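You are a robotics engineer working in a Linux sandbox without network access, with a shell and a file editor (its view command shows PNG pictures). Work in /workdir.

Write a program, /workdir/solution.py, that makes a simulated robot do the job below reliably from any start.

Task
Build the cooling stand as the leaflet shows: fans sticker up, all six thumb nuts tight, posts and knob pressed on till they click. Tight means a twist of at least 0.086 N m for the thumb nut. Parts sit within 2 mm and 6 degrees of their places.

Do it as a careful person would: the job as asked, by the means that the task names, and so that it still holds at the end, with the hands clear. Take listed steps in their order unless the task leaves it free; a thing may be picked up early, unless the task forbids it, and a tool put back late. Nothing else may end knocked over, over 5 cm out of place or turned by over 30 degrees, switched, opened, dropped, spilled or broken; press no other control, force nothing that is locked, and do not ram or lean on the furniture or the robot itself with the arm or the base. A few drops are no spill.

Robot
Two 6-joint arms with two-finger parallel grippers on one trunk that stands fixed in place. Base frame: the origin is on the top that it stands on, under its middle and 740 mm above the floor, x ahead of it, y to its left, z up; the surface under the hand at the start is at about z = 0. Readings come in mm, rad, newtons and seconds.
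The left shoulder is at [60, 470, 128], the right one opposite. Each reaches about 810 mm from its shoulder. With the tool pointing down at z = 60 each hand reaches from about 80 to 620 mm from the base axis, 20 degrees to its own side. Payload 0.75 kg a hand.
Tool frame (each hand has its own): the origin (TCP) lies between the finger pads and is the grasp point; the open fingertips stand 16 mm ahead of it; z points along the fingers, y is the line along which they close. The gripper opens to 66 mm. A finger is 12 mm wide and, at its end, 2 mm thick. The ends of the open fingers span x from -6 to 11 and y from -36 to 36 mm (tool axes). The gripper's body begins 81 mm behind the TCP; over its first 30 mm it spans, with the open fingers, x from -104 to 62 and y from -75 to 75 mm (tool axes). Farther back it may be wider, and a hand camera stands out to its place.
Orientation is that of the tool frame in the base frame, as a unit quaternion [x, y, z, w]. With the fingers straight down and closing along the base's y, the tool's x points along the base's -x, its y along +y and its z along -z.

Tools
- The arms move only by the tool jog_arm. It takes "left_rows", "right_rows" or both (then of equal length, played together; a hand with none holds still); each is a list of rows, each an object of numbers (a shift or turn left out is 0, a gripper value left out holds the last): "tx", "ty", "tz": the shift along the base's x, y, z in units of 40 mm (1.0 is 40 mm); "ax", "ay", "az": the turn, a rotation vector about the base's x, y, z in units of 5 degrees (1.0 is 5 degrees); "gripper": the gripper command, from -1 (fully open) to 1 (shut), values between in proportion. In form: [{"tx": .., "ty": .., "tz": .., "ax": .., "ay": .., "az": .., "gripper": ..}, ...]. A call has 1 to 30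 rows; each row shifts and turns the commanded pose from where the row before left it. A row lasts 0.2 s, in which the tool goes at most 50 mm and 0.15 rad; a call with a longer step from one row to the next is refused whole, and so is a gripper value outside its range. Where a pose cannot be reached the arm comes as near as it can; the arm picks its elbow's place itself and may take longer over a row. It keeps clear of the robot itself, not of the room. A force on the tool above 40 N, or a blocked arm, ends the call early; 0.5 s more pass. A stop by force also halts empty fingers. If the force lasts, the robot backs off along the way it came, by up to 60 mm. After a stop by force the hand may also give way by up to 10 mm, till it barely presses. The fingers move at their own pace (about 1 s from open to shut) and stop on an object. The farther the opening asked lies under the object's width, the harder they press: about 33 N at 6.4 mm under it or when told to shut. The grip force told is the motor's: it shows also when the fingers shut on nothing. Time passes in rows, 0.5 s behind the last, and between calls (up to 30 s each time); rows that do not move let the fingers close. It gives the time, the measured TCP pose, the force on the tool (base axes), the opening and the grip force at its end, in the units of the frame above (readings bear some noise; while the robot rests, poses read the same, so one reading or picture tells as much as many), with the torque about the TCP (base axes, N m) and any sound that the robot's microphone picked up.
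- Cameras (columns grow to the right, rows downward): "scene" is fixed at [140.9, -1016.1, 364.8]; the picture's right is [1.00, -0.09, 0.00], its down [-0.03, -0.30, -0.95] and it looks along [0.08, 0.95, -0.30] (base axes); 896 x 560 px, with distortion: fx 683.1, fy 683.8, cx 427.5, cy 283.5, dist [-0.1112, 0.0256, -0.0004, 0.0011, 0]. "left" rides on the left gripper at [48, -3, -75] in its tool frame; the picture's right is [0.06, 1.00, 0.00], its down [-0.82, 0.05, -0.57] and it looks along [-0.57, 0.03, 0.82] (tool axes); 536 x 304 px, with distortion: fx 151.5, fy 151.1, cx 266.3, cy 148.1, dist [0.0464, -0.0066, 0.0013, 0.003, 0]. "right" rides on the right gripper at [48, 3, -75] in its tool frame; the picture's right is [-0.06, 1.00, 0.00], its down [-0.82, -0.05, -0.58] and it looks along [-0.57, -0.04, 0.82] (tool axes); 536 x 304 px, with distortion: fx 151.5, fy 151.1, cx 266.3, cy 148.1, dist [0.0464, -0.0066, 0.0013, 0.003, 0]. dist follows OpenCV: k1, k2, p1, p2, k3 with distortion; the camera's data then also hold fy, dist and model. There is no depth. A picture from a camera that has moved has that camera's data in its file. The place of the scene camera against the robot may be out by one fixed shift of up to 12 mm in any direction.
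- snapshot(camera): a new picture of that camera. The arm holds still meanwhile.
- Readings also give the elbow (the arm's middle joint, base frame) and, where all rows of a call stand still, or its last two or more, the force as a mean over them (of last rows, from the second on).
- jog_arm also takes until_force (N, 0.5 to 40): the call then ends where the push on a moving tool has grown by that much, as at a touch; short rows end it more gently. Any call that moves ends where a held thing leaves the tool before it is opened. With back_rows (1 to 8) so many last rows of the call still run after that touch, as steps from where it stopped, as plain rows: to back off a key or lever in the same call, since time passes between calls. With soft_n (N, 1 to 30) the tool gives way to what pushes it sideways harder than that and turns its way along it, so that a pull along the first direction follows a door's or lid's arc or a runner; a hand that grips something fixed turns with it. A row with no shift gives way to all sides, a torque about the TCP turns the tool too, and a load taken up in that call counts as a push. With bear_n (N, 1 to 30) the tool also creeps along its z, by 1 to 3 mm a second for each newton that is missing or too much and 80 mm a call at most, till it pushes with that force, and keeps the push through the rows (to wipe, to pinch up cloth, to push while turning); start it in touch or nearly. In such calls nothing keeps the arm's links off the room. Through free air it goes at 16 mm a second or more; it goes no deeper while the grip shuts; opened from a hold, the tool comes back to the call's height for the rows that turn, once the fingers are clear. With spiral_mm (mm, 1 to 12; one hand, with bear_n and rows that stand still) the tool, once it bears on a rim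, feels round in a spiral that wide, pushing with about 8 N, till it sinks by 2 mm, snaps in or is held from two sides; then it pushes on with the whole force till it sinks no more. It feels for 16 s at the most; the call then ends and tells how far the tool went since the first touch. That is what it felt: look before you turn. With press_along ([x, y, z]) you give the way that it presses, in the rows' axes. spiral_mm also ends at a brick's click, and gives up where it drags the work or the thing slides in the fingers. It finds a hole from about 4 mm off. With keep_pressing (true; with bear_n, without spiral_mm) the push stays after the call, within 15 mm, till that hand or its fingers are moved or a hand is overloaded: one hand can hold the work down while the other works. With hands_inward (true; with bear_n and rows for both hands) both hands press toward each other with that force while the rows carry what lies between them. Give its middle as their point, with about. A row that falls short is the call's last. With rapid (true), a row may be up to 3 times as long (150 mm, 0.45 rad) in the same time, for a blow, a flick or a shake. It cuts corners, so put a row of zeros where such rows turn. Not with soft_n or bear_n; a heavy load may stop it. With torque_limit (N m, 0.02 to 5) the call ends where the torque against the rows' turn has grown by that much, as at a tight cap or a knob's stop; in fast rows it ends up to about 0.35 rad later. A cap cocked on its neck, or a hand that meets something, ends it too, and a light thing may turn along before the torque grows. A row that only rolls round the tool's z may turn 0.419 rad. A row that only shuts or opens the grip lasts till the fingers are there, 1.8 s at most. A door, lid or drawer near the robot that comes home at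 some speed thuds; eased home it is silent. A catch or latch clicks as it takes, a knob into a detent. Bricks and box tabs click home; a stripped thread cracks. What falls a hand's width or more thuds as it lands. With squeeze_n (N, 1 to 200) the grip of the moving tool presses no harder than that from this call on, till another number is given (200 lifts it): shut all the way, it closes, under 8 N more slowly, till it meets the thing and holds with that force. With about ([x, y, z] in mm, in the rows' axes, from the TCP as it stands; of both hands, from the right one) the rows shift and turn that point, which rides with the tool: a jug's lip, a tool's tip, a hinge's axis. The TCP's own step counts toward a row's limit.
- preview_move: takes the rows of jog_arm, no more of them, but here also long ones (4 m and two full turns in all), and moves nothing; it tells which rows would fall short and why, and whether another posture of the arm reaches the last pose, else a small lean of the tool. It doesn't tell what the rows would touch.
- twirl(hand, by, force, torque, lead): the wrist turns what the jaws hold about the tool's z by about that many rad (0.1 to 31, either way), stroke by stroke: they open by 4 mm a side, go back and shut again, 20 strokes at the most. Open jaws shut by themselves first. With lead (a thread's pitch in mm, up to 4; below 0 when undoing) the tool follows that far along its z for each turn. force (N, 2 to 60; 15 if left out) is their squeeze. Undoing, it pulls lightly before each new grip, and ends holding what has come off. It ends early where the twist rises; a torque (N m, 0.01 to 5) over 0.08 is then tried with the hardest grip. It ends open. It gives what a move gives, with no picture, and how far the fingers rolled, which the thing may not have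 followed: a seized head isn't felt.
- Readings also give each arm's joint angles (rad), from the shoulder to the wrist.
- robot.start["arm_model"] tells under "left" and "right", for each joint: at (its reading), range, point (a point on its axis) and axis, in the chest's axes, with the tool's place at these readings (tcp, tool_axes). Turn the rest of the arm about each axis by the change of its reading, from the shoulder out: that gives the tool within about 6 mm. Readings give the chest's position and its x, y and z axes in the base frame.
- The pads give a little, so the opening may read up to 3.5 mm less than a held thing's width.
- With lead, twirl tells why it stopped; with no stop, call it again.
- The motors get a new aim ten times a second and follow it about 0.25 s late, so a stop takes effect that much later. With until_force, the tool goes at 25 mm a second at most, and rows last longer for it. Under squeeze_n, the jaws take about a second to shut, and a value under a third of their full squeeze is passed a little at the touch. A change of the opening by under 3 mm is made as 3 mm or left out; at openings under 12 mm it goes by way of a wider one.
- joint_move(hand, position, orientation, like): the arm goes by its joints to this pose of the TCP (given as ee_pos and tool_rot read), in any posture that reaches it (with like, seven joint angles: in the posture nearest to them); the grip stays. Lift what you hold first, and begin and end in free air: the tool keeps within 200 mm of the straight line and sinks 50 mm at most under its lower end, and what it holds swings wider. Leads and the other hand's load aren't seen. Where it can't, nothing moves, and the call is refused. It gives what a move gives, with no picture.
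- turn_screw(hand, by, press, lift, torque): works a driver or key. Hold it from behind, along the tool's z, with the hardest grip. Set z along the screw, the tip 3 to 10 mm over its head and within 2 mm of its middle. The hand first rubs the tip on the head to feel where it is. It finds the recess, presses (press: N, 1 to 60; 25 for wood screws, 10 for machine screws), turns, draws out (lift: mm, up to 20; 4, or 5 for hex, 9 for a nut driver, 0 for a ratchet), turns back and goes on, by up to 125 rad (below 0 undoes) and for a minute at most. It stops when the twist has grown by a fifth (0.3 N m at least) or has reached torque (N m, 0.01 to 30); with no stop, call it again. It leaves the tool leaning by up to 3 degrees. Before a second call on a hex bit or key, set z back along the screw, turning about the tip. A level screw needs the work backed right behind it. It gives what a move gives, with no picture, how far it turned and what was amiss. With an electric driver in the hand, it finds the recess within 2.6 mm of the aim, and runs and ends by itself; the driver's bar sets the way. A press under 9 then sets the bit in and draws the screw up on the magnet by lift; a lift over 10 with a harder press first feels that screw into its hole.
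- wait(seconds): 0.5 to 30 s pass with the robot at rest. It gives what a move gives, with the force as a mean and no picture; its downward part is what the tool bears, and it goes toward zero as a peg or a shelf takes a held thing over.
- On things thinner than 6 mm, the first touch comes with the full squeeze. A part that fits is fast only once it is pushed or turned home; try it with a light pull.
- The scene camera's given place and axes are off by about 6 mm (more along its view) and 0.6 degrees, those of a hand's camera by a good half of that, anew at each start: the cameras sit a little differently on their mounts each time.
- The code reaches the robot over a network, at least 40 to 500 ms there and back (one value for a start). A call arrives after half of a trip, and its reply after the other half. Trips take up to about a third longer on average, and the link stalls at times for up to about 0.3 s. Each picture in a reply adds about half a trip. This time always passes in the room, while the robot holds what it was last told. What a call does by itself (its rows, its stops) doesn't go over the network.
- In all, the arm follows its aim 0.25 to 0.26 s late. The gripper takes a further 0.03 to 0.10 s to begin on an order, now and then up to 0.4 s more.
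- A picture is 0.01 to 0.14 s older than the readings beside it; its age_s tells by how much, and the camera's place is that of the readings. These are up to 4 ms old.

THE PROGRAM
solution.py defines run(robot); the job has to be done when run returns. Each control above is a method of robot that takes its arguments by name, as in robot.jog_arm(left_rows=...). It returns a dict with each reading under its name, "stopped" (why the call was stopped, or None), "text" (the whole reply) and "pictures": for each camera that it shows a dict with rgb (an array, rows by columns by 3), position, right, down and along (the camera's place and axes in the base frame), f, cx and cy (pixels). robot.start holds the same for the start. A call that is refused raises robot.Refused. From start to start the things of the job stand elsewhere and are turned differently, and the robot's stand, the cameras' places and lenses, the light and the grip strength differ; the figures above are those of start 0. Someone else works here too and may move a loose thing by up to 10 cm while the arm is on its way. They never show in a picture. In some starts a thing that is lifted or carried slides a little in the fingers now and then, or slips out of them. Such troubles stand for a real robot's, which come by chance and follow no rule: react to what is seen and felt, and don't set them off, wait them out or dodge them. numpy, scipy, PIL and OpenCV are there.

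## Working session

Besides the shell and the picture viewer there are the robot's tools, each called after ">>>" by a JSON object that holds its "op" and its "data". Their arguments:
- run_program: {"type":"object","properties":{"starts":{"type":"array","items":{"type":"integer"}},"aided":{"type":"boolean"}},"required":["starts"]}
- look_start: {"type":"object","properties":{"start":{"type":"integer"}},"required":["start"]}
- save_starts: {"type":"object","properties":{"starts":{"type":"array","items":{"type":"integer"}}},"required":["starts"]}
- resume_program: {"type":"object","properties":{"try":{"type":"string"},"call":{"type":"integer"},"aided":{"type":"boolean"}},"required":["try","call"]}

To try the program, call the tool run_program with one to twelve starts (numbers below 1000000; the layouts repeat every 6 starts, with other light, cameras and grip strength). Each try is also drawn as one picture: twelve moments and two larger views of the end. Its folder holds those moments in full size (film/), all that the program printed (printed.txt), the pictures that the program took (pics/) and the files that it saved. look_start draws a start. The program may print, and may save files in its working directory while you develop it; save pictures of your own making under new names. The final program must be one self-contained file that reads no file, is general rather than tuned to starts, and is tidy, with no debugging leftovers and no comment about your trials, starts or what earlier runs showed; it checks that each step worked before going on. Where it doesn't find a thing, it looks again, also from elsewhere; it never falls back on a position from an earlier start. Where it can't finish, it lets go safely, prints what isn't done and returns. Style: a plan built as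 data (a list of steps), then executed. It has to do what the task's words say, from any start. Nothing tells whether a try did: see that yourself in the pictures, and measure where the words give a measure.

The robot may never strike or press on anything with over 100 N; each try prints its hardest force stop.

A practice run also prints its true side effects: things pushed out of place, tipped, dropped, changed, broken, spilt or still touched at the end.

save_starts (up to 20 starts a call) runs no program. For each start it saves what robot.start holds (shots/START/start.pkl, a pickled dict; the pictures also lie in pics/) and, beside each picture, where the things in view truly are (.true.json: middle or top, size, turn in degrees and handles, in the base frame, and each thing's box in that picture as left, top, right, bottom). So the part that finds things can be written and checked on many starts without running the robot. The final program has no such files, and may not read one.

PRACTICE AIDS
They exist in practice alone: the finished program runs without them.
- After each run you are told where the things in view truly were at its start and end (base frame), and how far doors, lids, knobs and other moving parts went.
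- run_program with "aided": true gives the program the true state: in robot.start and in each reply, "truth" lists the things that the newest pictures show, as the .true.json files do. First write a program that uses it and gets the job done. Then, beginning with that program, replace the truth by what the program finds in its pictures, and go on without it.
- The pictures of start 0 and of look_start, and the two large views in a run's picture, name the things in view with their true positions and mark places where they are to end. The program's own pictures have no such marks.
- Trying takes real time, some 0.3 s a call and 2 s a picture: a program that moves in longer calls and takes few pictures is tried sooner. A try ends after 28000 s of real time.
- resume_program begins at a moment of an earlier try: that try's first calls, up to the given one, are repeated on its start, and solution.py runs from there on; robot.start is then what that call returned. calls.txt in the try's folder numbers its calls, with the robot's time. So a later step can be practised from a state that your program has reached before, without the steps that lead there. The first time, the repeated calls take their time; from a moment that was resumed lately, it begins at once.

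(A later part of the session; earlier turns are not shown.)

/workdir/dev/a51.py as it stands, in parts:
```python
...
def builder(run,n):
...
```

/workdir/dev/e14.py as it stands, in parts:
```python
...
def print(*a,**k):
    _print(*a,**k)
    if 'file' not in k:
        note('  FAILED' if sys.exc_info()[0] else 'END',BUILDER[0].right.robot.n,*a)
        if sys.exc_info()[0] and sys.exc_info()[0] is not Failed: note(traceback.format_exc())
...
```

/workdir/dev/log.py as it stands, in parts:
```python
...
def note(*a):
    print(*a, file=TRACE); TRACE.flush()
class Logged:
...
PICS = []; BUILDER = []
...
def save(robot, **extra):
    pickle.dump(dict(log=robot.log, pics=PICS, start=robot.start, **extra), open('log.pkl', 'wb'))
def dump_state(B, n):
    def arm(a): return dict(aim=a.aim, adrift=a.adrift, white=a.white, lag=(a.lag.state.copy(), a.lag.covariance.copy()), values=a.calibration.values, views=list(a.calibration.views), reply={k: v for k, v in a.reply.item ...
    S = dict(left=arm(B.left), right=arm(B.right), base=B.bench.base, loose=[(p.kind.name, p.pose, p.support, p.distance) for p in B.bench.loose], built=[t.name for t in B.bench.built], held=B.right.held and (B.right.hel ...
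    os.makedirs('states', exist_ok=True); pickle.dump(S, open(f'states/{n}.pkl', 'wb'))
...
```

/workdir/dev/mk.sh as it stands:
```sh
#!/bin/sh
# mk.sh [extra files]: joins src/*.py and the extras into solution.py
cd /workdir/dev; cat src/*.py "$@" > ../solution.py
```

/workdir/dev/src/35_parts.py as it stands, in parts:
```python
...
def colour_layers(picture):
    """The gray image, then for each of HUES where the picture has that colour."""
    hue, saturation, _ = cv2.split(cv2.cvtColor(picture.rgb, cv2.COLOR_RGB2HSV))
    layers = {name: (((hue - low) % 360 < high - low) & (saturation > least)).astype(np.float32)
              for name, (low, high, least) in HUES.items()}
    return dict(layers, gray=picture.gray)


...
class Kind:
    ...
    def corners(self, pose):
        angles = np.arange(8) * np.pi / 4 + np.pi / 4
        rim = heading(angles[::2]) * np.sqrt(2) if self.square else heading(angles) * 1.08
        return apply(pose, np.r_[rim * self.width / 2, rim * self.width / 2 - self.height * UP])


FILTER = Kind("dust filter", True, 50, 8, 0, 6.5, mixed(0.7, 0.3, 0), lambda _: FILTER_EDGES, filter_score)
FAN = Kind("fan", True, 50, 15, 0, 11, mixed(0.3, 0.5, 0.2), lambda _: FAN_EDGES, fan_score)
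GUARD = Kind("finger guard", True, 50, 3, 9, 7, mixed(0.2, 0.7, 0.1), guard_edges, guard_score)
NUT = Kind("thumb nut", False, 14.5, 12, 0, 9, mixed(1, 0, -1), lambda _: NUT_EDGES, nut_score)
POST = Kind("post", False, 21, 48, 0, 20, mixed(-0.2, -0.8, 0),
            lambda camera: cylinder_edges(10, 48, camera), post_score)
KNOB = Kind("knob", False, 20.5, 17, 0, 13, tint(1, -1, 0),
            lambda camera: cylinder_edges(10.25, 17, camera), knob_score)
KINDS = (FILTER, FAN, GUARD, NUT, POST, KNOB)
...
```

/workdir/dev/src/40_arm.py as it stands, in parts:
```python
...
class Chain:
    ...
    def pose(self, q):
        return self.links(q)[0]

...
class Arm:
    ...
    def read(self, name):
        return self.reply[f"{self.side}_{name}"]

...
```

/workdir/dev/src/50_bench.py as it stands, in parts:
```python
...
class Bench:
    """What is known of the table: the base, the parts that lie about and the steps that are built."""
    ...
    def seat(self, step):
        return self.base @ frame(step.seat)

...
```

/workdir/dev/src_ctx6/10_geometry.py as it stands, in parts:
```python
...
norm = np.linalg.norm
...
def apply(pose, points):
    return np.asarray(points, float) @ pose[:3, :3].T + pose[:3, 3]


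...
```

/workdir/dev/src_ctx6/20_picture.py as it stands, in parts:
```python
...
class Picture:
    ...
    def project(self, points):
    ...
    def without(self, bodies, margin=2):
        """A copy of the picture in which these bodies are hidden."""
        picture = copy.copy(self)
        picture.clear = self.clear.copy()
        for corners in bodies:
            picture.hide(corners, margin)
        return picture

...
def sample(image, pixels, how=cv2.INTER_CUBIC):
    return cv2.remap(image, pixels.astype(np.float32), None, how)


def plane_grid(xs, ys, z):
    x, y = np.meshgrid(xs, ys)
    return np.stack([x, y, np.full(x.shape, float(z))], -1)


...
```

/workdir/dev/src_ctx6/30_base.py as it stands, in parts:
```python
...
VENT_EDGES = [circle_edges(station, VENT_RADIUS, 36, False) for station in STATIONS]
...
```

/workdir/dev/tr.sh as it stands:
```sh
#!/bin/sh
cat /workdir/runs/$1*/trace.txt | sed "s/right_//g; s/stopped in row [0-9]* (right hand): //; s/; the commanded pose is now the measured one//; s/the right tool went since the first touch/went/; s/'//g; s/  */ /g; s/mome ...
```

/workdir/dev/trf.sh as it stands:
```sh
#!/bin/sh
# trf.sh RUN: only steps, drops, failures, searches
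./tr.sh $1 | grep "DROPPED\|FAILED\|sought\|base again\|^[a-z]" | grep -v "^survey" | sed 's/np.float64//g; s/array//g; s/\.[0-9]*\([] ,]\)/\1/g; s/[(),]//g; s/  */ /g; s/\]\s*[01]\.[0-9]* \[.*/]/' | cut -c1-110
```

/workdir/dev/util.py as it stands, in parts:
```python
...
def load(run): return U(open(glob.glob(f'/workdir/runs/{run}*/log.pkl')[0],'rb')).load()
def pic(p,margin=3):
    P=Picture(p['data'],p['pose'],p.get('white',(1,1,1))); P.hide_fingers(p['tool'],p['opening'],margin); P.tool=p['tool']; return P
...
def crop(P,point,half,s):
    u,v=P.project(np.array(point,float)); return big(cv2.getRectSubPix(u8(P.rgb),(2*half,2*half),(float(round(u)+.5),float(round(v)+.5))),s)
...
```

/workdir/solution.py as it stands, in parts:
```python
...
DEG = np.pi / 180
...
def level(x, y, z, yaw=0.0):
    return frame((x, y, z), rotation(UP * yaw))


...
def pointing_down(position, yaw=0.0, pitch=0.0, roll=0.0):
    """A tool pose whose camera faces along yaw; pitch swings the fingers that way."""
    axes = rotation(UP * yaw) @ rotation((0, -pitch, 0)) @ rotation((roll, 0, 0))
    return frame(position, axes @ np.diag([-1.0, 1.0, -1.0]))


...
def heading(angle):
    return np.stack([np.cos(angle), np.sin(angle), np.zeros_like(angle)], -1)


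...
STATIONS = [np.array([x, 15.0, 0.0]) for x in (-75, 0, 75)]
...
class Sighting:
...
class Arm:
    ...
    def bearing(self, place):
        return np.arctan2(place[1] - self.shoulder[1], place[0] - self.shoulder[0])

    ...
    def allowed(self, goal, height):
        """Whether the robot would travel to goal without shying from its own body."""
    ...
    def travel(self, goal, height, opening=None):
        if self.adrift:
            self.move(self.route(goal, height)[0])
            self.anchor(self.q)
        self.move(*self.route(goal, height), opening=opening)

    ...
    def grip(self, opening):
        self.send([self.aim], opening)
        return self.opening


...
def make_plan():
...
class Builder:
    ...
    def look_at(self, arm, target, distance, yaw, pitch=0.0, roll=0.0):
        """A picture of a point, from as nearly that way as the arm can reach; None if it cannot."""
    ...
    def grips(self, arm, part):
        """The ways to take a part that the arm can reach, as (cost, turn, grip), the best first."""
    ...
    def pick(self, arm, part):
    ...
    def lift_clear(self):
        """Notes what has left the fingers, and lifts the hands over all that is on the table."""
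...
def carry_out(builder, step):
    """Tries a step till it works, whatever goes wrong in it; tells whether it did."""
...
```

```bash
cd /workdir/dev; ls /workdir/runs | tr '\n' ' ' | cut -c1-1500; echo; ./trf.sh 025 | head -120 | cut -c1-90
```

```text
002_start0 003_start0 004_start0 005_start0 005_start1 005_start4 006_start2 006_start3 007_start3 008_start20 008_start21 008_start22 008_start23 008_start24 008_start25 009_start20 010_start0 010_start1 011_start1 012_start1 013_start0 013_start1 014_start2 014_start3 014_start4 014_start5 015_start1 016_start0 016_start8 017_start0 017_start2 017_start3 018_start1 019_start1 020_start30 020_start31 020_start32 020_start33 020_start34 020_start35 020_start36 020_start37 020_start38 020_start39 020_start40 020_start41 021_start0 022_start42 022_start43 022_start44 022_start45 022_start46 022_start47 023_start30 023_start35 024_start48 024_start49 024_start50 024_start51 024_start52 024_start53 024_start54 024_start55 024_start56 024_start57 024_start58 024_start59 025_start60 025_start61 025_start62 025_start63 026_start61 026_start64 026_start65 026_start66 026_start67 026_start68 026_start69 026_start70 026_start71 026_start72 026_start74 026_start75 027_start61 028_start61 029_start61 030_start61 031_start61 032_start61 

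finding the base 0 t 0.0
finding the parts 39 t 55.3
dust filter 1 75 t 113.6
fan 1 125 t 197.5
finger guard 1 173 t 270.3
thumb nut 1 207 t 323.9
 DROPPED 240 g [ 253 -100 87]
 FAILED 242 the thumb nut slipped out of the fingers
thumb nut 1 242 t 377.6
 base again 0 185 [ 268 -197 27 0 0 -83]
 sought 254 [0.79 [264 -89 36 -0 0 -0 ]
 FAILED 260 the thumb nut is not where it was
thumb nut 1 260 t 414.0
 base again 0 186 [ 267 -197 27 0 0 -83 ]
thumb nut 2 405 t 711.7
post 1 532 t 968.4
 DROPPED 550 travel [280 -76 139]
 FAILED 551 the post slipped out of the fingers
post 1 551 t 1000.2
 base again 0 186 [ 264 -199 27 -0 0 -81]
 sought 563 []
 FAILED NOT FOUND
post 2 627 t 1121.7
 DROPPED 652 put_on [ 337 -317 88]
 FAILED 654 the post slipped out of the fingers
post 2 654 t 1166.4
 base again 1 186 [ 264 -199 28 0 0 -81]
 sought 666 []
 FAILED NOT FOUND
post 3 754 t 1267.7
 FAILED 754 none left
post 3 754 t 1267.7
 base again 0 182 [ 264 -199 27 0 0 -81]
 FAILED 757 none left
post 3 757 t 1271.3
 base again 0 186 [ 264 -199 28 0 0 -81]
 FAILED 760 none left
post 4 760 t 1274.5
 FAILED 760 none left
post 4 760 t 1274.5
 base again 0 185 [ 264 -199 28 0 0 -81]
 FAILED 763 none left
post 4 763 t 1277.7
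 base again 0 185 [ 264 -199 27 0 0 -81]
 FAILED 766 none left
knob 1 766 t 1280.8
taking the hands away 808 t 1343.0
finding the base 0 t 0.0
 FAILED 1 the left arm stopped: stopped in row 22 left hand: the arm was blocked
finding the base 1 t 0.0
 FAILED 4 the left arm stopped: stopped in row 5 left hand: the force on the tool passed i
finding the base 4 t 0.0
 FAILED 7 the left arm stopped: stopped in row 5 left hand: the force on the tool passed i
finding the parts 7 t 0.0
finding the base 0 t 0.0
finding the parts 39 t 67.3
dust filter 1 75 t 139.1
 FAILED 116 the left arm stopped: stopped in row 13 left hand: the held thing left the too
dust filter 1 116 t 150.6
 base again 0 213 [ 238 -215 28 0 0 -113]
 sought 128 [0.99 [133 67 7 -1 2 2]
fan 1 168 t 329.4
finger guard 1 200 t 388.4
thumb nut 1 248 t 476.2
thumb nut 2 347 t 725.5
post 1 444 t 977.1
 DROPPED 462 travel [ 238 -129 139]
 FAILED 463 the post slipped out of the fingers
post 1 463 t 1016.8
 base again 0 178 [ 237 -215 28 0 0 -113]
 sought 475 []
 FAILED NOT FOUND
post 2 517 t 1125.7
 DROPPED 550 press [ 238 -349 74]
 FAILED 552 the post slipped out of the fingers
post 2 552 t 1192.8
 base again 0 179 [ 237 -216 27 0 0 -113]
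 sought 566 [0.92 [ 234 -353 77 -0 0 -0]
post 3 579 t 1247.7
 DROPPED 595 travel [ 221 -522 141]
 FAILED 596 the post slipped out of the fingers
post 3 596 t 1279.0
 base again 0 180 [ 237 -216 28 0 0 -113]
 sought 608 []
 FAILED NOT FOUND
 FAILED 608 none left
post 3 608 t 1303.3
 base again 0 179 [ 237 -216 28 0 0 -113]
 FAILED 611 none left
post 4 611 t 1311.1
 FAILED 611 none left
post 4 611 t 1311.1
 base again 0 179 [ 237 -216 28 0 0 -113]
 FAILED 614 none left
post 4 614 t 1315.2
 base again 0 178 [ 237 -216 27 0 0 -113]
 FAILED 617 none left
knob 1 617 t 1319.5
 DROPPED 644 g [ 192 -192 64]
 FAILED 646 the knob slipped out of the fingers
knob 1 646 t 1377.0
 base again 0 179 [ 238 -216 27 0 0 -113]
 sought 660 []
 FAILED NOT FOUND
 FAILED 660 none left
knob 1 660 t 1406.2
 base again 0 179 [ 237 -215 27 0 0 -113]
 FAILED 663 none left
taking the hands away 663 t 1412.9
finding the base 0 t 0.0
finding the parts 39 t 54.6
dust filter 1 75 t 114.1
fan 1 122 t 191.9
finger guard 1 161 t 250.9
thumb nut 1 232 t 359.4
 DROPPED 248 travel [ 363 -186 114]
 FAILED 249 the thumb nut slipped out of the fingers
thumb nut 1 249 t 385.2
 base again 0 181 [ 250 -199 28 -0 0 -90]
 sought 261 [0.9 [ 383 -180 7 0 -0 -0 ]
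```

```bash
cd /workdir/dev; cp -r src src_ctx7; cat a58.py | head -40; cat a71.py | head -40; python3 - <<'E'
from util import *
for r in ['022_start4%d'%k for k in range(2,8)]+['024_start48','025_start60','025_start62','025_start63','026_start72']:
    D=load(r); s=[(p['n'],p['tag']) for p in D['pics'] if p['by'] in('seek','<listcomp>')]
    print(r,s[::3])
E
```

```text
from a51 import *
import time
K={k.name:k for k in KINDS}
def groups(D):
    G=[]
    for p in D['pics']:
        if p['by'] in('seek','<listcomp>'):
            if G and len(G[-1])<3 and p['n']-G[-1][-1]['n']<8: G[-1].append(p)
            else: G.append([p])
    return G
for run in sys.argv[1:]:
    B,D=builder(run,10**6)
    for g in groups(D):
        p=g[0]; kind=K[p['tag'][:-2]]; B.bench.base=p['base']; B.bench.built=[t for t in plan if t.name in p['built']]; B.bench.loose=[]
        place=(p['tool']@np.r_[48-.26*200,0,-75+.966*200,1])[:2]; t=time.time()
        F=list(filter(B.bench.could_be_new,find_fallen([pic(p) for p in g],kind,place,B.bench.base)))
        T=[x for p in g for x in p['truth'] if kind.name.split()[-1] in x['name']]
        out=[]; seen=[]
        for f in sorted(F,key=lambda f:-f.support):
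            c=apply(f.pose,(0,0,-kind.height/2))
            if any(norm(c-o)<5 for o in seen): continue
            seen.append(c); x=min(T,key=lambda x:norm(np.array(x['centre'])-c)) if T else dict(centre=(0,0,0),tilt=0)
            out.append(f"{f.support:.2f} d{norm((c-x['centre'])[:2]):.0f} dz{c[2]-x['centre'][2]:.0f} t{np.degrees(np.arccos(min(1,f.pose[2,2]))):.0f}/{x['tilt']}")
        print(run[-2:],p['n'],kind.name[-5:],len(g),f'{time.time()-t:.0f}s',' | '.join(out[:4]),flush=True)
from util import *
def layers(P):
    L=colour_layers(P); hue,sat,val=cv2.split(cv2.cvtColor(P.rgb,cv2.COLOR_RGB2HSV)); top=np.percentile(P.gray,90)
    L['black']=((val<0.36*top)&(np.ptp(P.rgb,axis=2)<0.08*top)).astype(np.float32); return L
ims=[]
for run in ('025_start60','025_start62','025_start63'):
    D=load(run); ps=[p for p in D['pics'] if p['by']=='seek']; print(run,[(p['n'],p['tag']) for p in ps[::3]])
    for p in ps[1::3][:(2 if run[-1]=='0' else 1)]:
        P=pic(p); L=layers(P); m=np.zeros_like(P.rgb)
        for k,c in (('black',(128,128,128)),('orange',(255,128,0)),('brass',(255,255,0)),('red',(255,0,0)),('blue',(0,0,255))): m[L[k]>0]=c
        ims.append(np.hstack([u8(P.rgb),u8(m*P.clear[...,None])])[:220])
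cv2.imwrite('/workdir/v/a.png',np.vstack(ims)[...,::-1])
022_start42 [(108, 'dust filter 1'), (201, 'dust filter 2'), (258, 'dust filter 3'), (357, 'fan 1'), (404, 'fan 2'), (459, 'fan 3'), (493, 'finger guard 1'), (576, 'finger guard 2'), (705, 'finger guard 3'), (754, 'finger guard 3'), (805, 'finger guard 3')]
022_start43 [(145, 'dust filter 1'), (207, 'dust filter 2'), (275, 'dust filter 3'), (322, 'fan 1'), (366, 'fan 2'), (400, 'fan 3'), (478, 'finger guard 1'), (521, 'finger guard 2')]
022_start44 [(145, 'dust filter 1'), (238, 'dust filter 2')]
022_start45 [(118, 'dust filter 1'), (199, 'dust filter 2'), (232, 'dust filter 2'), (258, 'dust filter 2')]
022_start46 [(99, 'dust filter 1'), (278, 'dust filter 3'), (347, 'dust filter 3')]
022_start47 [(179, 'dust filter 1'), (257, 'dust filter 2'), (382, 'dust filter 3'), (466, 'fan 1'), (500, 'fan 2'), (597, 'fan 3'), (680, 'finger guard 1'), (730, 'finger guard 2'), (780, 'finger guard 3')]
024_start48 [(469, 'finger guard 3')]
025_start60 [(248, 'thumb nut 1'), (557, 'post 1'), (660, 'post 2')]
025_start62 [(125, 'dust filter 1'), (472, 'post 1'), (563, 'post 2'), (605, 'post 3'), (657, 'knob 1')]
025_start63 [(255, 'thumb nut 1'), (349, 'thumb nut 2'), (527, 'post 1'), (608, 'post 2')]
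026_start72 [(103, 'dust filter 1'), (217, 'dust filter 1'), (386, 'dust filter 2')]
```

```bash
cd /workdir/dev
cat > a72.py <<'E'
from a51 import *
import time
K={k.name:k for k in KINDS}
def groups(D):
    G=[]
    for p in D['pics']:
        if p['by'] in('seek','<listcomp>'):
            if G and len(G[-1])<3 and p['n']-G[-1][-1]['n']<8: G[-1].append(p)
            else: G.append([p])
    return G
if __name__=='__main__':
    ims=[]
    for run,ns in (('026_start72',(103,217,386)),('025_start62',(472,657)),('025_start63',(255,))):
        D=load(run)
        for g in groups(D):
            if g[0]['n'] in ns:
                p=g[0]; place=(p['tool']@np.r_[48-.26*200,0,-75+.966*200,1])[:2]
                ims.append(np.hstack([cv2.resize(crop(pic(q),np.r_[place,20],75,2),(300,300)) for q in g]+[np.zeros((300,300,3),np.uint8)]*(3-len(g)))[40:240])
    cv2.imwrite('/workdir/v/a.png',np.vstack(ims)[...,::-1])
E
python3 a72.py
```

```text
(no output)
```

View /workdir/v/a.png

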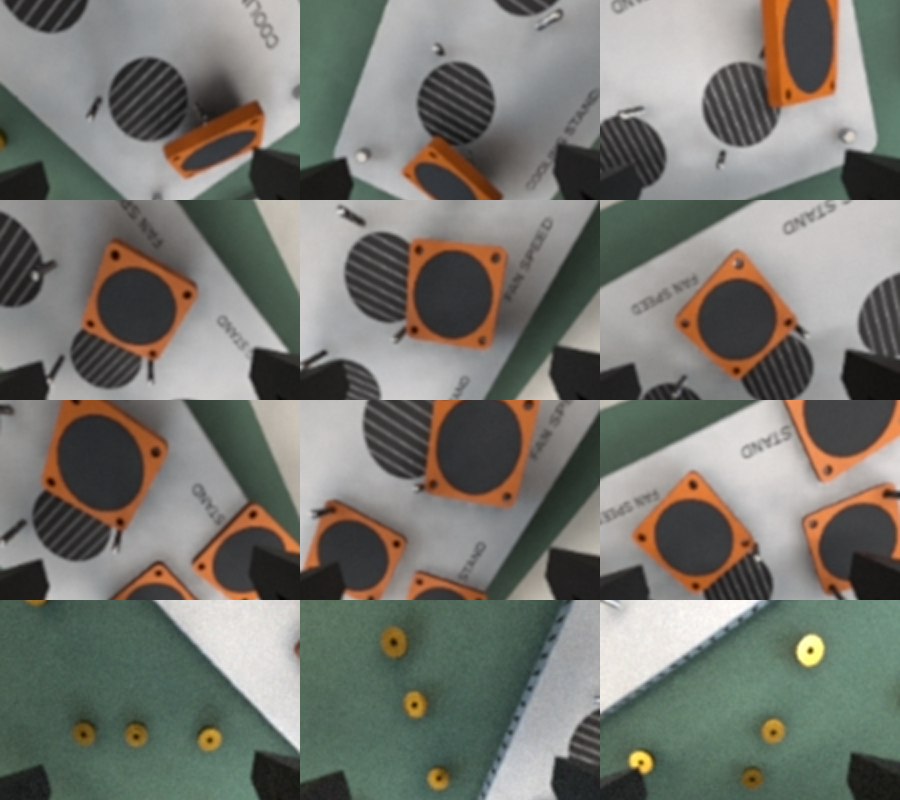

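```bash
cd /workdir/dev; cat > tip.py <<'E'
COLOUR={FILTER:'orange',FAN:'black',GUARD:'black',NUT:'brass',POST:'blue',KNOB:'red'}
def layer_of(picture,kind):
    if COLOUR[kind]!='black': return colour_layers(picture)[COLOUR[kind]]
    white=np.percentile(picture.gray,90)
    return ((picture.rgb.max(2)<0.36*white)&(np.ptp(picture.rgb,axis=2)<0.08*white)).astype(np.float32)
def colour_spots(pictures, kind, centre, reach=150, step=4.0):
    span = np.arange(-reach, reach + 1, step)
    grid = np.vstack([plane_grid(centre[0] + span, centre[1] + span, z) for z in np.arange(6, 90, step)])
    score = np.zeros(grid.shape[:2])
    for picture in pictures:
        blur = 0.3 * kind.width * picture.focal[0] / norm(picture.pose[:3, 3] - np.r_[centre, 20])
        layer = cv2.GaussianBlur(np.where(picture.clear, layer_of(picture, kind) - 0.06, 0).astype(np.float32), (0, 0), blur)
        score += np.log(sample(layer, picture.project(grid), cv2.INTER_LINEAR) + 0.08) / len(pictures)
    spots = []
    while score.max() > np.log(0.15) and len(spots) < 4:
        spots.append((grid.reshape(-1, 3)[score.argmax()], np.exp(score.max())))
        score[norm(grid[..., :2] - spots[-1][0][:2], axis=-1) < 20 + kind.width / 2] = -np.inf
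    return spots
def alike(bench,kind):
    same=[k for k in KINDS if COLOUR[k]==COLOUR[kind] or (k is FILTER and COLOUR[kind]=='black')]
    bodies=[t.kind.corners(bench.seat(t)) for t in bench.built if t.kind in same]+[p.kind.corners(p.pose) for p in bench.loose if p.kind in same]
    if COLOUR[kind]=='black':
        bodies+=[apply(bench.base,v[:,:3]) for v in VENT_EDGES]
    return bodies
E
cat > a73.py <<'E'
from a72 import *
exec(open('tip.py').read())
for run in sys.argv[1:]:
    D=load(run)
    for g in groups(D):
        p=g[0]; kind=K[p['tag'][:-2]]; B,_=builder(run,p['n']); B.bench.base=p['base']; B.bench.built=[t for t in plan if t.name in p['built']]
        place=(p['tool']@np.r_[48-.26*200,0,-75+.966*200,1])[:2]; t=time.time()
        T=[x for q in g for x in (q['truth'] or []) if kind.name.split()[-1] in x['name']]
        B.bench.loose=[l for l in B.bench.loose if l.kind is not kind or not T or min(norm(np.array(x['centre'][:2])-l.place) for x in T)<20 or norm(l.place-place)>200]
        sp=colour_spots([pic(q).without(alike(B.bench,kind)) for q in g],kind,place)
        out=[]
        for c,s in sp:
            x=min(T,key=lambda x:norm(np.array(x['centre'])-c)) if T else dict(centre=(0,0,0),tilt=0)
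            out.append(f"{s:.2f} d{norm((c-x['centre'])[:2]):.0f} dz{c[2]-x['centre'][2]:.0f} t{x['tilt']}" if T else f"{s:.2f} {c.round()}")
        print(run[-2:],p['n'],kind.name[-5:],f'{time.time()-t:.1f}s',' | '.join(out),flush=True)
E
python3 a73.py 022_start42 022_start43 022_start47 024_start48 025_start60 025_start62 025_start63 026_start72
```

```text
42 108 ilter 0.2s 0.32 d21 dz-6 t0 | 0.25 d27 dz-10 t0 | 0.17 d51 dz-26 t0
42 201 ilter 0.1s 0.33 d22 dz-2 t0 | 0.26 d29 dz-10 t0 | 0.17 d32 dz-26 t0 | 0.16 d149 dz50 t0
42 258 ilter 0.1s 0.30 d18 dz6 t0 | 0.24 d33 dz2 t0
42 357 fan 0.1s 
42 404 fan 0.1s 0.43 d179 dz38 t0
42 459 fan 0.1s 0.44 d191 dz18 t0 | 0.44 d146 dz42 t0 | 0.19 d193 dz26 t0 | 0.16 d148 dz42 t0
42 493 guard 0.2s 0.44 d120 dz75 t0 | 0.44 d161 dz31 t0 | 0.37 d154 dz7 t0 | 0.36 d77 dz-5 t0
42 576 guard 0.1s 0.42 d174 dz30 t0
42 705 guard 0.1s 0.44 d197 dz27 t0 | 0.15 d152 dz31 t0
42 754 guard 0.2s 0.47 d49 dz-6 t69 | 0.44 d206 dz14 t69 | 0.41 d163 dz34 t69 | 0.27 d77 dz-46 t69
42 805 guard 0.2s 0.44 d180 dz34 t69 | 0.30 d62 dz-26 t69 | 0.16 d60 dz-46 t69 | 0.15 d145 dz34 t69
43 145 ilter 0.1s 0.32 d27 dz-2 t0 | 0.25 d18 dz-14 t0 | 0.19 d38 dz-26 t0
43 207 ilter 0.1s 0.32 d30 dz2 t0 | 0.26 d18 dz-14 t0 | 0.16 d42 dz-26 t0 | 0.16 d40 dz-26 t0
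43 275 ilter 0.1s 0.32 d29 dz-6 t0 | 0.27 d17 dz-10 t0 | 0.17 d183 dz-10 t0 | 0.16 d138 dz30 t0
43 322 fan 0.1s 
43 366 fan 0.1s 0.44 d186 dz38 t0
43 400 fan 0.2s 0.44 d226 dz6 t0 | 0.44 d180 dz42 t0 | 0.35 d7 dz-6 t0 | 0.19 d220 dz18 t0
43 478 guard 0.1s 
43 521 guard 0.1s 0.44 d185 dz34 t0 | 0.15 d182 dz34 t0
47 179 ilter 0.1s 0.32 d22 dz2 t0 | 0.25 d26 dz2 t0 | 0.15 d35 dz2 t0
47 257 ilter 0.1s 
47 382 ilter 0.1s 0.31 d21 dz14 t0 | 0.25 d24 dz2 t0 | 0.18 d41 dz2 t0
47 466 fan 0.2s 0.35 d170 dz42 t0 | 0.30 d170 dz42 t0 | 0.15 d199 dz30 t0
47 500 fan 0.2s 0.44 d240 dz26 t0 | 0.42 d202 dz42 t0 | 0.23 d14 dz-2 t0 | 0.19 d57 dz34 t0
47 597 fan 0.1s 0.44 d166 dz34 t0 | 0.38 d13 dz2 t0 | 0.18 d46 dz42 t0 | 0.17 d168 dz42 t0
47 680 guard 0.2s 0.37 d174 dz34 t0 | 0.34 d170 dz34 t0
47 730 guard 0.2s 0.44 d150 dz63 t0 | 0.32 d138 dz34 t0 | 0.15 d192 dz26 t0
47 780 guard 0.2s 0.44 d203 dz-14 t0 | 0.44 d158 dz26 t0 | 0.25 d121 dz34 t0 | 0.19 d183 dz10 t0
48 469 guard 0.2s 0.85 d10 dz4 t0 | 0.44 d204 dz30 t0 | 0.37 d54 dz84 t0 | 0.34 d35 dz4 t0
60 248 b nut 0.1s 0.76 d14 dz8 t180
60 557 post 0.1s 
60 660 post 0.1s 0.97 [ 363. -317.   30.] | 0.48 [ 387. -297.    6.] | 0.16 [ 487. -309.   74.]
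62 125 ilter 0.1s 0.30 d17 dz2 t0 | 0.29 d152 dz82 t0 | 0.28 d146 dz82 t0 | 0.22 d37 dz2 t0
62 469 post 0.1s 0.22 [ 265. -215.    6.]
62 560 post 0.1s 0.40 [ 265. -212.   42.] | 0.38 [ 257. -244.   82.]
62 602 post 0.1s 0.94 [ 227. -558.   18.] | 0.49 [ 235. -590.    6.]
62 654 knob 0.1s 0.90 [ 197. -179.   34.]
63 255 b nut 0.1s 0.79 [ 384. -180.    6.]
63 349 b nut 0.1s 0.74 d10 dz3 t90 | 0.61 d10 dz-1 t90
63 527 post 0.1s 0.38 [166.  79.  14.] | 0.37 [182.  51.  42.] | 0.31 [202.  27.  70.] | 0.17 [290.  79.  86.]
63 608 post 0.1s 
72 103 ilter 0.1s 0.43 [244. -95.  58.] | 0.26 [280. -67.   6.] | 0.20 [232. -51.   6.]
72 217 ilter 0.1s 0.35 [ 239. -232.   34.] | 0.30 [ 243. -116.   74.] | 0.29 [ 279. -208.    6.] | 0.28 [243. -68.   6.]
72 386 ilter 0.1s 0.37 [ 239. -237.   30.] | 0.34 [ 195. -141.   34.] | 0.31 [ 255. -193.   38.] | 0.27 [ 231. -113.    6.]
```

```bash
cd /workdir/dev; cat > a74.py <<'E'
from a72 import *
exec(open('tip.py').read())
ims=[]
for run,n in (('022_start42',754),('022_start42',576),('022_start43',478),('022_start43',322)):
    D=load(run); g=[g for g in groups(D) if g[0]['n']==n][0]; kind=K[g[0]['tag'][:-2]]
    T=[x for q in g for x in q['truth'] if kind.name.split()[-1] in x['name']]; place=(g[0]['tool']@np.r_[48-.26*200,0,-75+.966*200,1])[:2]
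    x=min(T,key=lambda x:norm(np.array(x['centre'][:2])-place)); row=[]
    for q in g:
        P=pic(q); a=crop(P,x['centre'],45,2); P.rgb=np.repeat(255*layer_of(P,kind)[...,None],3,2); row+=[a,crop(P,x['centre'],45,2)]
    ims.append(np.hstack(row))
cv2.imwrite('/workdir/v/a.png',np.vstack(ims)[...,::-1])
E
python3 a74.py
```

```text
(no output)
```

View /workdir/v/a.png

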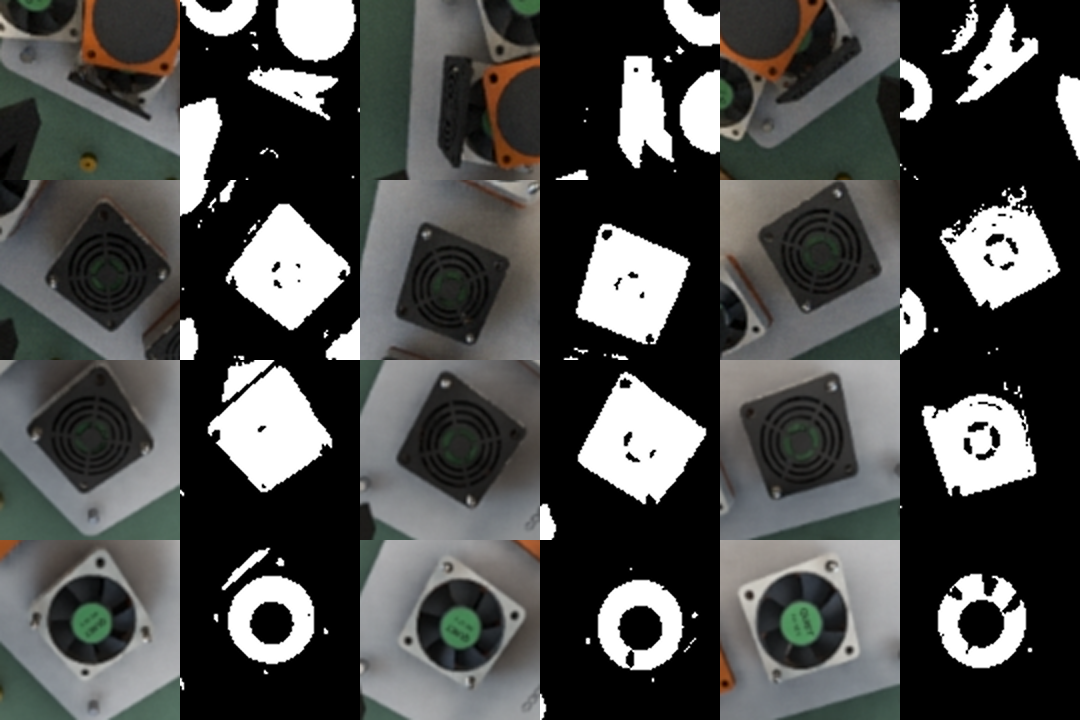

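```bash
cd /workdir/dev; sed -i 's/blur = 0.3 \* kind.width/blur = 0.42 * kind.width/; s/np.log(0.15)/np.log(0.14)/' tip.py
cat > e16.py <<'E'
# data generator: drops parts askew, then takes wide and close views
import random
def run(robot):
    robot=Logged(robot); plan=make_plan(); random.seed(int(robot.start['right_ee_pos'][0]*10+robot.start['left_ee_pos'][1]*1000)); cases=[]
    U=random.uniform
    try:
        B=Builder(robot); BUILDER.append(B); arm=B.right; bench=B.bench
        for step in plan:
            if not step.kind and step is not plan[-1] or step.name in ('dust filter 1','fan 1'):
                robot.tag=step.name; carry_out(B,step)
        dump_state(B,robot.n); dropped=[]
        for kind in (FILTER,GUARD,GUARD,FAN,FILTER,GUARD,FAN,POST,NUT,KNOB,POST,NUT,NUT):
            robot.tag=kind.name+' 0'
            try:
                parts=[p for p in bench.loose if p.kind is kind and p not in dropped]
                part=min(parts,key=lambda p: next(B.grips(arm,p),[1e3])[0]); B.pick(arm,part)
                for _ in range(200):
                    if kind is GUARD and U(0,1)<.6: at=STATIONS[0]+U(30,45)*heading(random.randrange(4)*np.pi/2)+U(-8,8)*heading(U(0,7))
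                    elif kind.square and U(0,1)<.6: at=STATIONS[random.randrange(1,3)]+U(20,48)*heading(U(0,7))
                    elif kind.square: at=np.array([U(-140,140),random.choice((-1,1))*U(72,88),0])
                    else: at=np.array([U(-150,150),U(-75,140),0])
                    at=apply(bench.base,at); at[2]=U(105,125)
                    tool=pointing_down(at,arm.bearing(at)+U(-1.2,1.2),random.choice((-1,1))*U(.35,.8)*(1 if kind.square else .6),U(-.15,.15))
                    if min(norm(p.place-at[:2])-p.kind.width/2 for p in bench.loose)>kind.width/2+15 and arm.allowed(tool,kind.travel_height): break
                arm.travel(tool,kind.travel_height); place=(arm.tool@arm.held.pose)[:2,3]; arm.held=None; arm.grip(66); arm.grip(66)
                k0=len(PICS)
                views=[B.look_at(arm,np.r_[place,20],200,arm.bearing(place)+turn*DEG,pitch*DEG) for turn,pitch in ((0,0),(70,-10),(-70,-10))]
                views=[v.without(alike(bench,kind)) for v in views if v]
                spots=colour_spots(views,kind,place); spots.sort(key=lambda s: norm(s[0][:2]-place)-100*s[1])
                case=dict(kind=kind.name,place=place,wide=list(range(k0,len(PICS))),spots=spots,loose=[(p.kind.name,p.pose.copy()) for p in bench.loose],base=bench.base,close=[]); cases.append(case)
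                note('drop',kind.name,place,spots[:2])
                if spots:
                    at=spots[0][0]
                    for turn,pitch in ((0,25),(115,25),(-115,25),(0,-45),(60,0)):
                        k0=len(PICS); B.look_at(arm,at,115+max(kind.width,kind.height),arm.bearing(at)+turn*DEG,pitch*DEG); case['close'].append(k0 if len(PICS)>k0 else None)
                    dropped.append(Sighting(kind,level(*at[:2],at[2]+kind.height/2),fallen=True)); bench.loose.append(dropped[-1])
            except Exception as e:
                note('FAILED',repr(e))
                try: B.lift_clear(); arm.held=None; arm.grip(66)
                except Exception as e: note('FAILED2',repr(e))
        print(len(cases),'cases')
    finally: save(robot,cases=cases)
E
./mk.sh log.py tip.py e16.py; python3 -c "compile(open('/workdir/solution.py').read(),'s','exec')"
```

```text
(no output)
```

>>> {"op": "run_program", "data": {"starts": [0,1,2,3,4,5], "aided": true}}

```text
start 0: the program ran to its end; ended at 1102 s after 643 calls; force stops 0; side effects: none; picture: runs/033_start0/film.png
truly, at the start (base frame, mm): cooling stand base middle [274.0, -206.0, 31.0], turned -85.0 degrees; dust filter middle [198.0, 60.0, 4.0], turned -81.0 degrees; white fan middle [104.0, -21.0, 8.0], turned -71.0 degrees; finger guard middle [268.0, -420.0, 11.0], turned -84.0 degrees; dust filter middle [309.0, 107.0, 4.0], turned -69.0 degrees; white fan middle [280.0, 4.0, 8.0], turned -89.0 degrees; finger guard middle [349.0, -411.0, 11.0], turned -84.0 degrees; dust filter middle [406.0, 96.0, 4.0], turned -80.0 degrees; white fan middle [421.0, -31.0, 8.0], turned -92.0 degrees; finger guard middle [431.0, -402.0, 11.0], turned -84.0 degrees; thumb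 nut middle [419.0, -179.0, 6.0], turned 127.0 degrees; thumb nut middle [399.0, -93.0, 6.0], turned 96.0 degrees; thumb nut middle [384.0, -168.0, 6.0], turned 99.0 degrees; thumb nut middle [405.0, -246.0, 6.0], turned 80.0 degrees; thumb nut middle [447.0, -247.0, 6.0], turned 80.0 degrees; thumb nut middle [422.0, -313.0, 6.0], turned 66.0 degrees
truly, at the end (base frame, mm): 
12 cases

start 1: the program ran to its end; ended at 1219 s after 690 calls; force stops 0; side effects: none; picture: runs/033_start1/film.png
truly, at the start (base frame, mm): cooling stand base middle [258.0, -204.0, 31.0], turned -87.0 degrees; dust filter middle [95.0, -29.0, 4.0], turned -55.0 degrees; white fan middle [179.0, -5.0, 8.0], turned -99.0 degrees; finger guard middle [269.0, -416.0, 11.0], turned -96.0 degrees; dust filter middle [212.0, 108.0, 4.0], turned -75.0 degrees; white fan middle [256.0, -3.0, 8.0], turned -76.0 degrees; finger guard middle [351.0, -425.0, 11.0], turned -96.0 degrees; dust filter middle [308.0, 114.0, 4.0], turned -89.0 degrees; white fan middle [414.0, -20.0, 8.0], turned -74.0 degrees; finger guard middle [432.0, -434.0, 11.0], turned -96.0 degrees; thumb nut middle [312.0, 1.0, 6.0], turned 90.0 degrees; thumb nut middle [434.0, -184.0, 6.0], turned 111.0 degrees; thumb nut middle [367.0, -115.0, 6.0], turned 115.0 degrees; thumb nut middle [431.0, -243.0, 6.0], turned 63.0 degrees; thumb nut middle [377.0, -239.0, 6.0], turned 102.0 degrees; thumb nut middle [393.0, -282.0, 6.0], turned 78.0 degrees
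truly, at the end (base frame, mm): 
12 cases

start 2: the program ran to its end; ended at 1146 s after 674 calls; force stops 0; side effects: none; picture: runs/033_start2/film.png
truly, at the start (base frame, mm): cooling stand base middle [224.0, -214.0, 31.0], turned -114.0 degrees; dust filter middle [226.0, 117.0, 4.0], turned -113.0 degrees; white fan middle [169.0, -1.0, 8.0], turned -70.0 degrees; finger guard middle [251.0, -436.0, 11.0], turned -89.0 degrees; dust filter middle [306.0, 90.0, 4.0], turned -90.0 degrees; white fan middle [280.0, -3.0, 8.0], turned -110.0 degrees; finger guard middle [333.0, -435.0, 11.0], turned -89.0 degrees; dust filter middle [398.0, 94.0, 4.0], turned -67.0 degrees; white fan middle [402.0, 0.0, 8.0], turned -80.0 degrees; finger guard middle [415.0, -433.0, 11.0], turned -89.0 degrees; thumb nut middle [435.0, -149.0, 6.0], turned 110.0 degrees; thumb nut middle [452.0, -238.0, 6.0], turned 88.0 degrees; thumb nut middle [390.0, -130.0, 6.0], turned 100.0 degrees; thumb nut middle [406.0, -192.0, 6.0], turned 102.0 degrees; thumb nut middle [403.0, -256.0, 6.0], turned 105.0 degrees; thumb nut middle [409.0, -315.0, 6.0], turned 128.0 degrees
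truly, at the end (base frame, mm): 
12 cases

start 3: the program ran to its end; ended at 1085 s after 643 calls; force stops 0; side effects: none; picture: runs/033_start3/film.png
truly, at the start (base frame, mm): cooling stand base middle [241.0, -199.0, 31.0], turned -90.0 degrees; dust filter middle [115.0, -49.0, 4.0], turned -105.0 degrees; white fan middle [110.0, -134.0, 8.0], turned -82.0 degrees; finger guard middle [179.0, -389.0, 11.0], turned -95.0 degrees; dust filter middle [203.0, 118.0, 4.0], turned -91.0 degrees; white fan middle [275.0, 5.0, 8.0], turned -96.0 degrees; finger guard middle [260.0, -395.0, 11.0], turned -95.0 degrees; dust filter middle [472.0, 73.0, 4.0], turned -76.0 degrees; white fan middle [387.0, -6.0, 8.0], turned -94.0 degrees; finger guard middle [342.0, -402.0, 11.0], turned -95.0 degrees; thumb nut middle [403.0, -90.0, 6.0], turned 92.0 degrees; thumb nut middle [345.0, -140.0, 6.0], turned 78.0 degrees; thumb nut middle [351.0, -187.0, 6.0], turned 97.0 degrees; thumb nut middle [347.0, -268.0, 6.0], turned 122.0 degrees; thumb nut middle [415.0, -300.0, 6.0], turned 104.0 degrees; thumb nut middle [395.0, -208.0, 6.0], turned 99.0 degrees
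truly, at the end (base frame, mm): cooling stand base middle [241.0, -199.0, 31.0], turned -90.0 degrees; dust filter middle [256.0, -124.0, 32.0], turned 0.0 degrees; white fan middle [209.0, -283.0, 38.0], turned -42.0 degrees; finger guard middle [268.0, -185.0, 30.0], turned -76.0 degrees; dust filter middle [142.0, -101.0, 4.0], turned 180.0 degrees; white fan middle [256.0, -125.0, 44.0], turned -90.0 degrees; finger guard middle [222.0, -56.0, 30.0], turned -40.0 degrees; dust filter middle [472.0, 73.0, 4.0], turned -76.0 degrees; white fan middle [343.0, -110.0, 30.0], turned -92.0 degrees; finger guard middle [254.0, -278.0, 30.0], turned -29.0 degrees; thumb nut middle [280.0, -92.0, 35.0], turned -11.0 degrees; thumb nut middle [345.0, -142.0, 6.0], turned 80.0 degrees; thumb nut middle [351.0, -187.0, 6.0], turned 97.0 degrees; thumb nut middle [345.0, -279.0, 6.0], turned 6.0 degrees; thumb nut middle [328.0, -95.0, 7.0], turned -23.0 degrees; thumb nut middle [395.0, -208.0, 6.0], turned 99.0 degrees
12 cases

start 4: the program ran to its end; ended at 1270 s after 675 calls; force stops 0; side effects: none; picture: runs/033_start4/film.png
truly, at the start (base frame, mm): cooling stand base middle [248.0, -216.0, 31.0], turned -105.0 degrees; dust filter middle [151.0, 81.0, 4.0], turned -91.0 degrees; white fan middle [202.0, -13.0, 8.0], turned -84.0 degrees; finger guard middle [222.0, -420.0, 11.0], turned -94.0 degrees; dust filter middle [297.0, 93.0, 4.0], turned -76.0 degrees; white fan middle [279.0, 3.0, 8.0], turned -103.0 degrees; finger guard middle [304.0, -425.0, 11.0], turned -94.0 degrees; dust filter middle [435.0, 99.0, 4.0], turned -89.0 degrees; white fan middle [412.0, 1.0, 8.0], turned -78.0 degrees; finger guard middle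 [386.0, -431.0, 11.0], turned -94.0 degrees; thumb nut middle [434.0, -220.0, 6.0], turned 65.0 degrees; thumb nut middle [386.0, -138.0, 6.0], turned 104.0 degrees; thumb nut middle [388.0, -203.0, 6.0], turned 91.0 degrees; thumb nut middle [422.0, -281.0, 6.0], turned 82.0 degrees; thumb nut middle [386.0, -289.0, 6.0], turned 92.0 degrees; thumb nut middle [419.0, -331.0, 6.0], turned 111.0 degrees
truly, at the end (base frame, mm): cooling stand base middle [248.0, -216.0, 31.0], turned -105.0 degrees; dust filter middle [281.0, -148.0, 32.0], turned -105.0 degrees; white fan middle [308.0, -375.0, 25.0], turned 56.0 degrees; finger guard middle [227.0, -341.0, 30.0], turned -43.0 degrees; dust filter middle [187.0, -281.0, 32.0], turned 113.0 degrees; white fan middle [281.0, -148.0, 43.0], turned -15.0 degrees; finger guard middle [369.0, -170.0, 8.0], turned -1.0 degrees; dust filter middle [435.0, 99.0, 4.0], turned -89.0 degrees; white fan middle [100.0, -309.0, 25.0], turned -97.0 degrees; finger guard middle [266.0, -180.0, 59.0], turned -86.0 degrees; thumb nut middle [241.0, -108.0, 35.0], turned -19.0 degrees; thumb nut middle [386.0, -138.0, 6.0], turned 104.0 degrees; thumb nut middle [388.0, -203.0, 6.0], turned 91.0 degrees; thumb nut middle [359.0, -318.0, 7.0], turned 43.0 degrees; thumb nut middle [213.0, -211.0, 34.0], turned 164.0 degrees; thumb nut middle [419.0, -331.0, 6.0], turned 111.0 degrees
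12 cases

start 5: the program ran to its end; ended at 1245 s after 643 calls; force stops 0; side effects: none; picture: runs/033_start5/film.png
truly, at the start (base frame, mm): cooling stand base middle [224.0, -209.0, 31.0], turned -68.0 degrees; dust filter middle [226.0, 123.0, 4.0], turned -82.0 degrees; white fan middle [145.0, 2.0, 8.0], turned -95.0 degrees; finger guard middle [261.0, -418.0, 11.0], turned -90.0 degrees; dust filter middle [296.0, 97.0, 4.0], turned -87.0 degrees; white fan middle [313.0, -8.0, 8.0], turned -90.0 degrees; finger guard middle [343.0, -418.0, 11.0], turned -90.0 degrees; dust filter middle [382.0, 123.0, 4.0], turned -77.0 degrees; white fan middle [429.0, 4.0, 8.0], turned -90.0 degrees; finger guard middle [425.0, -418.0, 11.0], turned -90.0 degrees; thumb nut middle [400.0, -47.0, 6.0], turned 59.0 degrees; thumb nut middle [425.0, -213.0, 6.0], turned 72.0 degrees; thumb nut middle [377.0, -118.0, 6.0], turned 103.0 degrees; thumb nut middle [371.0, -240.0, 6.0], turned 125.0 degrees; thumb nut middle [402.0, -284.0, 6.0], turned 84.0 degrees; thumb nut middle [427.0, -353.0, 6.0], turned 55.0 degrees
truly, at the end (base frame, mm): 
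10 cases
```

```bash
cd /workdir/dev
cat > a75.py <<'E'
from a51 import *
K={k.name:k for k in KINDS}
exec(open('tip.py').read())
def cases(starts=range(6)):
    for s in starts:
        D=load(f'033_start{s}')
        for i,c in enumerate(D['cases']):
            c['id']=f'{s}.{i}'; c['K']=K[c['kind']]; c['W']=[D['pics'][k] for k in c['wide']]; c['C']=[None if k is None else D['pics'][k] for k in c['close']]
            T=[x for q in c['W']+[q for q in c['C'] if q] for x in (q['truth'] or []) if c['kind'].split()[-1] in x['name']]
            at=c['spots'][0][0] if c['spots'] else np.r_[c['place'],20]
            c['T']=min(T,key=lambda x:norm(np.array(x['centre'])-at)) if T else None
            B=Bench([np.array([60,470,128.]),np.array([60,-470,128.])]); B.base=c['base']; B.built=[t for t in plan if t.name in ('dust filter 1','fan 1')]; B.loose=[Sighting(K[k],p) for k,p in c['loose']]; c['B']=B
            yield c
if __name__=='__main__':
    out={}
    for c in cases():
        t=c['T']; s=c['spots']
        out.setdefault(c['kind'],[]).append(f"{c['id']}:"+(f"t{t['tilt']} " if t else '? ')+(f"d{norm((s[0][0]-t['centre'])[:2]):.0f} " if s and t else '')+(f"s{s[0][1]:.2f} r{norm(s[0][0][:2]-c['place']):.0f} "+''.join('x' if q else '-' for q in c['C']) if s else 'nospot'))
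    for k,v in out.items(): print(k,' | '.join(v))
E
python3 a75.py; grep -h FAILED ../runs/033*/trace.txt | cut -c1-100
```

```text
dust filter 0.0:t42 d17 s0.32 r20 xxxxx | 1.0:t44 d17 s0.34 r8 xxxxx | 2.0:t0 d10 s0.25 r49 -xxxx | 3.0:t81 d10 s0.29 r30 xxxxx | 4.0:t180 d29 s0.20 r19 xxxxx | 5.0:? s0.27 r94 xxxxx
finger guard 0.1:t24 d10 s0.66 r12 xxxxx | 0.2:t0 d45 s0.28 r15 xxxxx | 0.4:t0 d4 s0.65 r23 xxxxx | 1.1:t23 d3 s0.42 r10 xxxxx | 1.2:t18 d5 s0.47 r38 xxxxx | 1.4:t0 d10 s0.34 r14 xxxxx | 2.1:t44 d26 s0.23 r3 xxxxx | 2.2:t0 d22 s0.40 r23 xxxxx | 2.4:t0 d20 s0.46 r14 xxxxx | 3.1:t0 d65 s0.31 r71 xxxxx | 3.2:t0 d19 s0.30 r34 xxxxx | 3.4:t0 d43 s0.17 r18 xxxxx | 4.1:t14 d22 s0.68 r26 xxxxx | 4.2:t15 d22 s0.43 r12 xxxxx | 4.4:t0 d14 s0.50 r32 xxxxx | 5.1:? s0.52 r12 xxxxx | 5.2:? s0.51 r6 xxxxx | 5.3:? s0.58 r22 xxxxx
fan 0.3:t168 d11 s0.48 r60 xxxxx | 0.5:t180 d57 s0.54 r77 -xxxx | 1.3:t180 d80 s0.27 r30 xxxxx | 1.5:? s0.23 r26 xxxxx | 2.3:t180 d35 s0.20 r26 xxxxx | 2.5:t162 d42 s0.21 r40 xxxxx | 3.3:t90 d18 s0.43 r32 xxxxx | 3.5:t4 d7 s0.42 r28 x-xxx | 4.3:t90 d23 s0.18 r38 xxxxx | 4.5:t90 d65 s0.91 r67 ---x- | 5.4:? s0.47 r42 -xxxx
post 0.6:? s0.89 r30 xxxxx | 0.9:? s0.15 r185 xxx-x | 1.6:? s0.83 r28 xxxxx | 1.9:? s0.86 r47 xxxxx | 2.6:? s0.38 r151 x---x | 2.9:? s0.81 r46 xxxxx | 3.6:? s0.90 r49 xxxxx | 3.9:? s0.31 r83 xxxxx | 4.6:? s0.88 r42 xxxxx | 4.9:? s0.17 r87 xxxxx | 5.7:? s0.89 r78 -xxxx
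thumb nut 0.7:? s0.21 r98 --x-- | 0.10:? s0.57 r6 --xxx | 0.11:? s0.17 r105 xxxxx | 1.7:? s0.67 r22 xxxxx | 1.10:? s0.60 r28 xxxxx | 1.11:? s0.53 r23 ----- | 2.7:t180 d12 s0.53 r69 --x-x | 2.10:t90 d13 s0.56 r8 xxxxx | 2.11:? s0.35 r98 -x--- | 3.7:t90 d7 s0.57 r20 -x-x- | 3.10:t180 d7 s0.54 r22 ---x- | 3.11:t90 d8 s0.56 r26 ---x- | 4.7:t0 d18 s0.62 r6 xxxxx | 4.10:t90 d20 s0.52 r22 -xxxx | 4.11:t90 d16 s0.56 r68 xx-xx | 5.5:? s0.64 r35 xxxxx | 5.8:? s0.39 r57 -xx-x | 5.9:? s0.65 r38 xxxxx
knob 0.8:? s0.67 r46 xxxxx | 1.8:? s0.68 r76 xxxxx | 2.8:? s0.72 r8 xxxxx | 3.8:? s0.28 r81 xxxxx | 4.8:? s0.57 r40 xxxxx | 5.6:? s0.71 r30 xxxxx
FAILED Failed('no way to take the dust filter')
FAILED Failed('the right arm stopped: stopped in row 6 (right hand): the held thing left the tool; t
FAILED Failed('no way to take the dust filter')
FAILED Failed('no way to take the dust filter')
FAILED Failed('no way to take the dust filter')
FAILED Failed('the fan is not where it was')
FAILED Failed('no way to take the dust filter')
FAILED Failed('the post is not where it was')
```

```bash
cd /workdir/dev; grep -B6 "held thing left" ../runs/033*/trace.txt | cut -c1-170; cat > a76.py <<'E'
from a75 import *
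rows={}
for c in cases():
    if not c['spots']: continue
    qs=[q for q in c['C'] if q] or c['W']; at=c['spots'][0][0]; P=pic(qs[-1]); w=max(c['K'].width,c['K'].height)
    half=int((w*0.75+10)*151/norm(P.pose[:3,3]-at)); im=cv2.resize(crop(P,at,half,2),(104,104),interpolation=cv2.INTER_AREA); cv2.putText(im,c['id'],(1,10),0,.36,(255,255,0),1)
    rows.setdefault(c['id'][0],[]).append(im)
cv2.imwrite('/workdir/v/a.png',np.vstack([np.hstack(r+[np.zeros((104,104,3),np.uint8)]*(12-len(r))) for r in rows.values()])[...,::-1])
E
python3 a76.py
```

```text
../runs/033_start1/trace.txt-   again 1.0 [305.83 111.57   7.37  -0.33   0.02  90.9 ]
../runs/033_start1/trace.txt-   again 1.0 [305.38 111.35   7.56  -0.21  -0.01  90.76]
../runs/033_start1/trace.txt-   settle 352 0.64 dz 0.9 lean [-0.17  0.34 -0.07]
../runs/033_start1/trace.txt-   settle 357 0.92 dz 0.54 lean [-0.1   0.62 -0.39]
../runs/033_start1/trace.txt-   grip 358 0 -> 49.1 27.8 tool [304.99  96.29  19.34]
../runs/033_start1/trace.txt-   took 358 [-0.01  1.17 -0.01 -0.62 -0.    0.39]
../runs/033_start1/trace.txt:FAILED Failed('the right arm stopped: stopped in row 6 (right hand): the held thing left the tool; the commanded pose is now the measured one
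```

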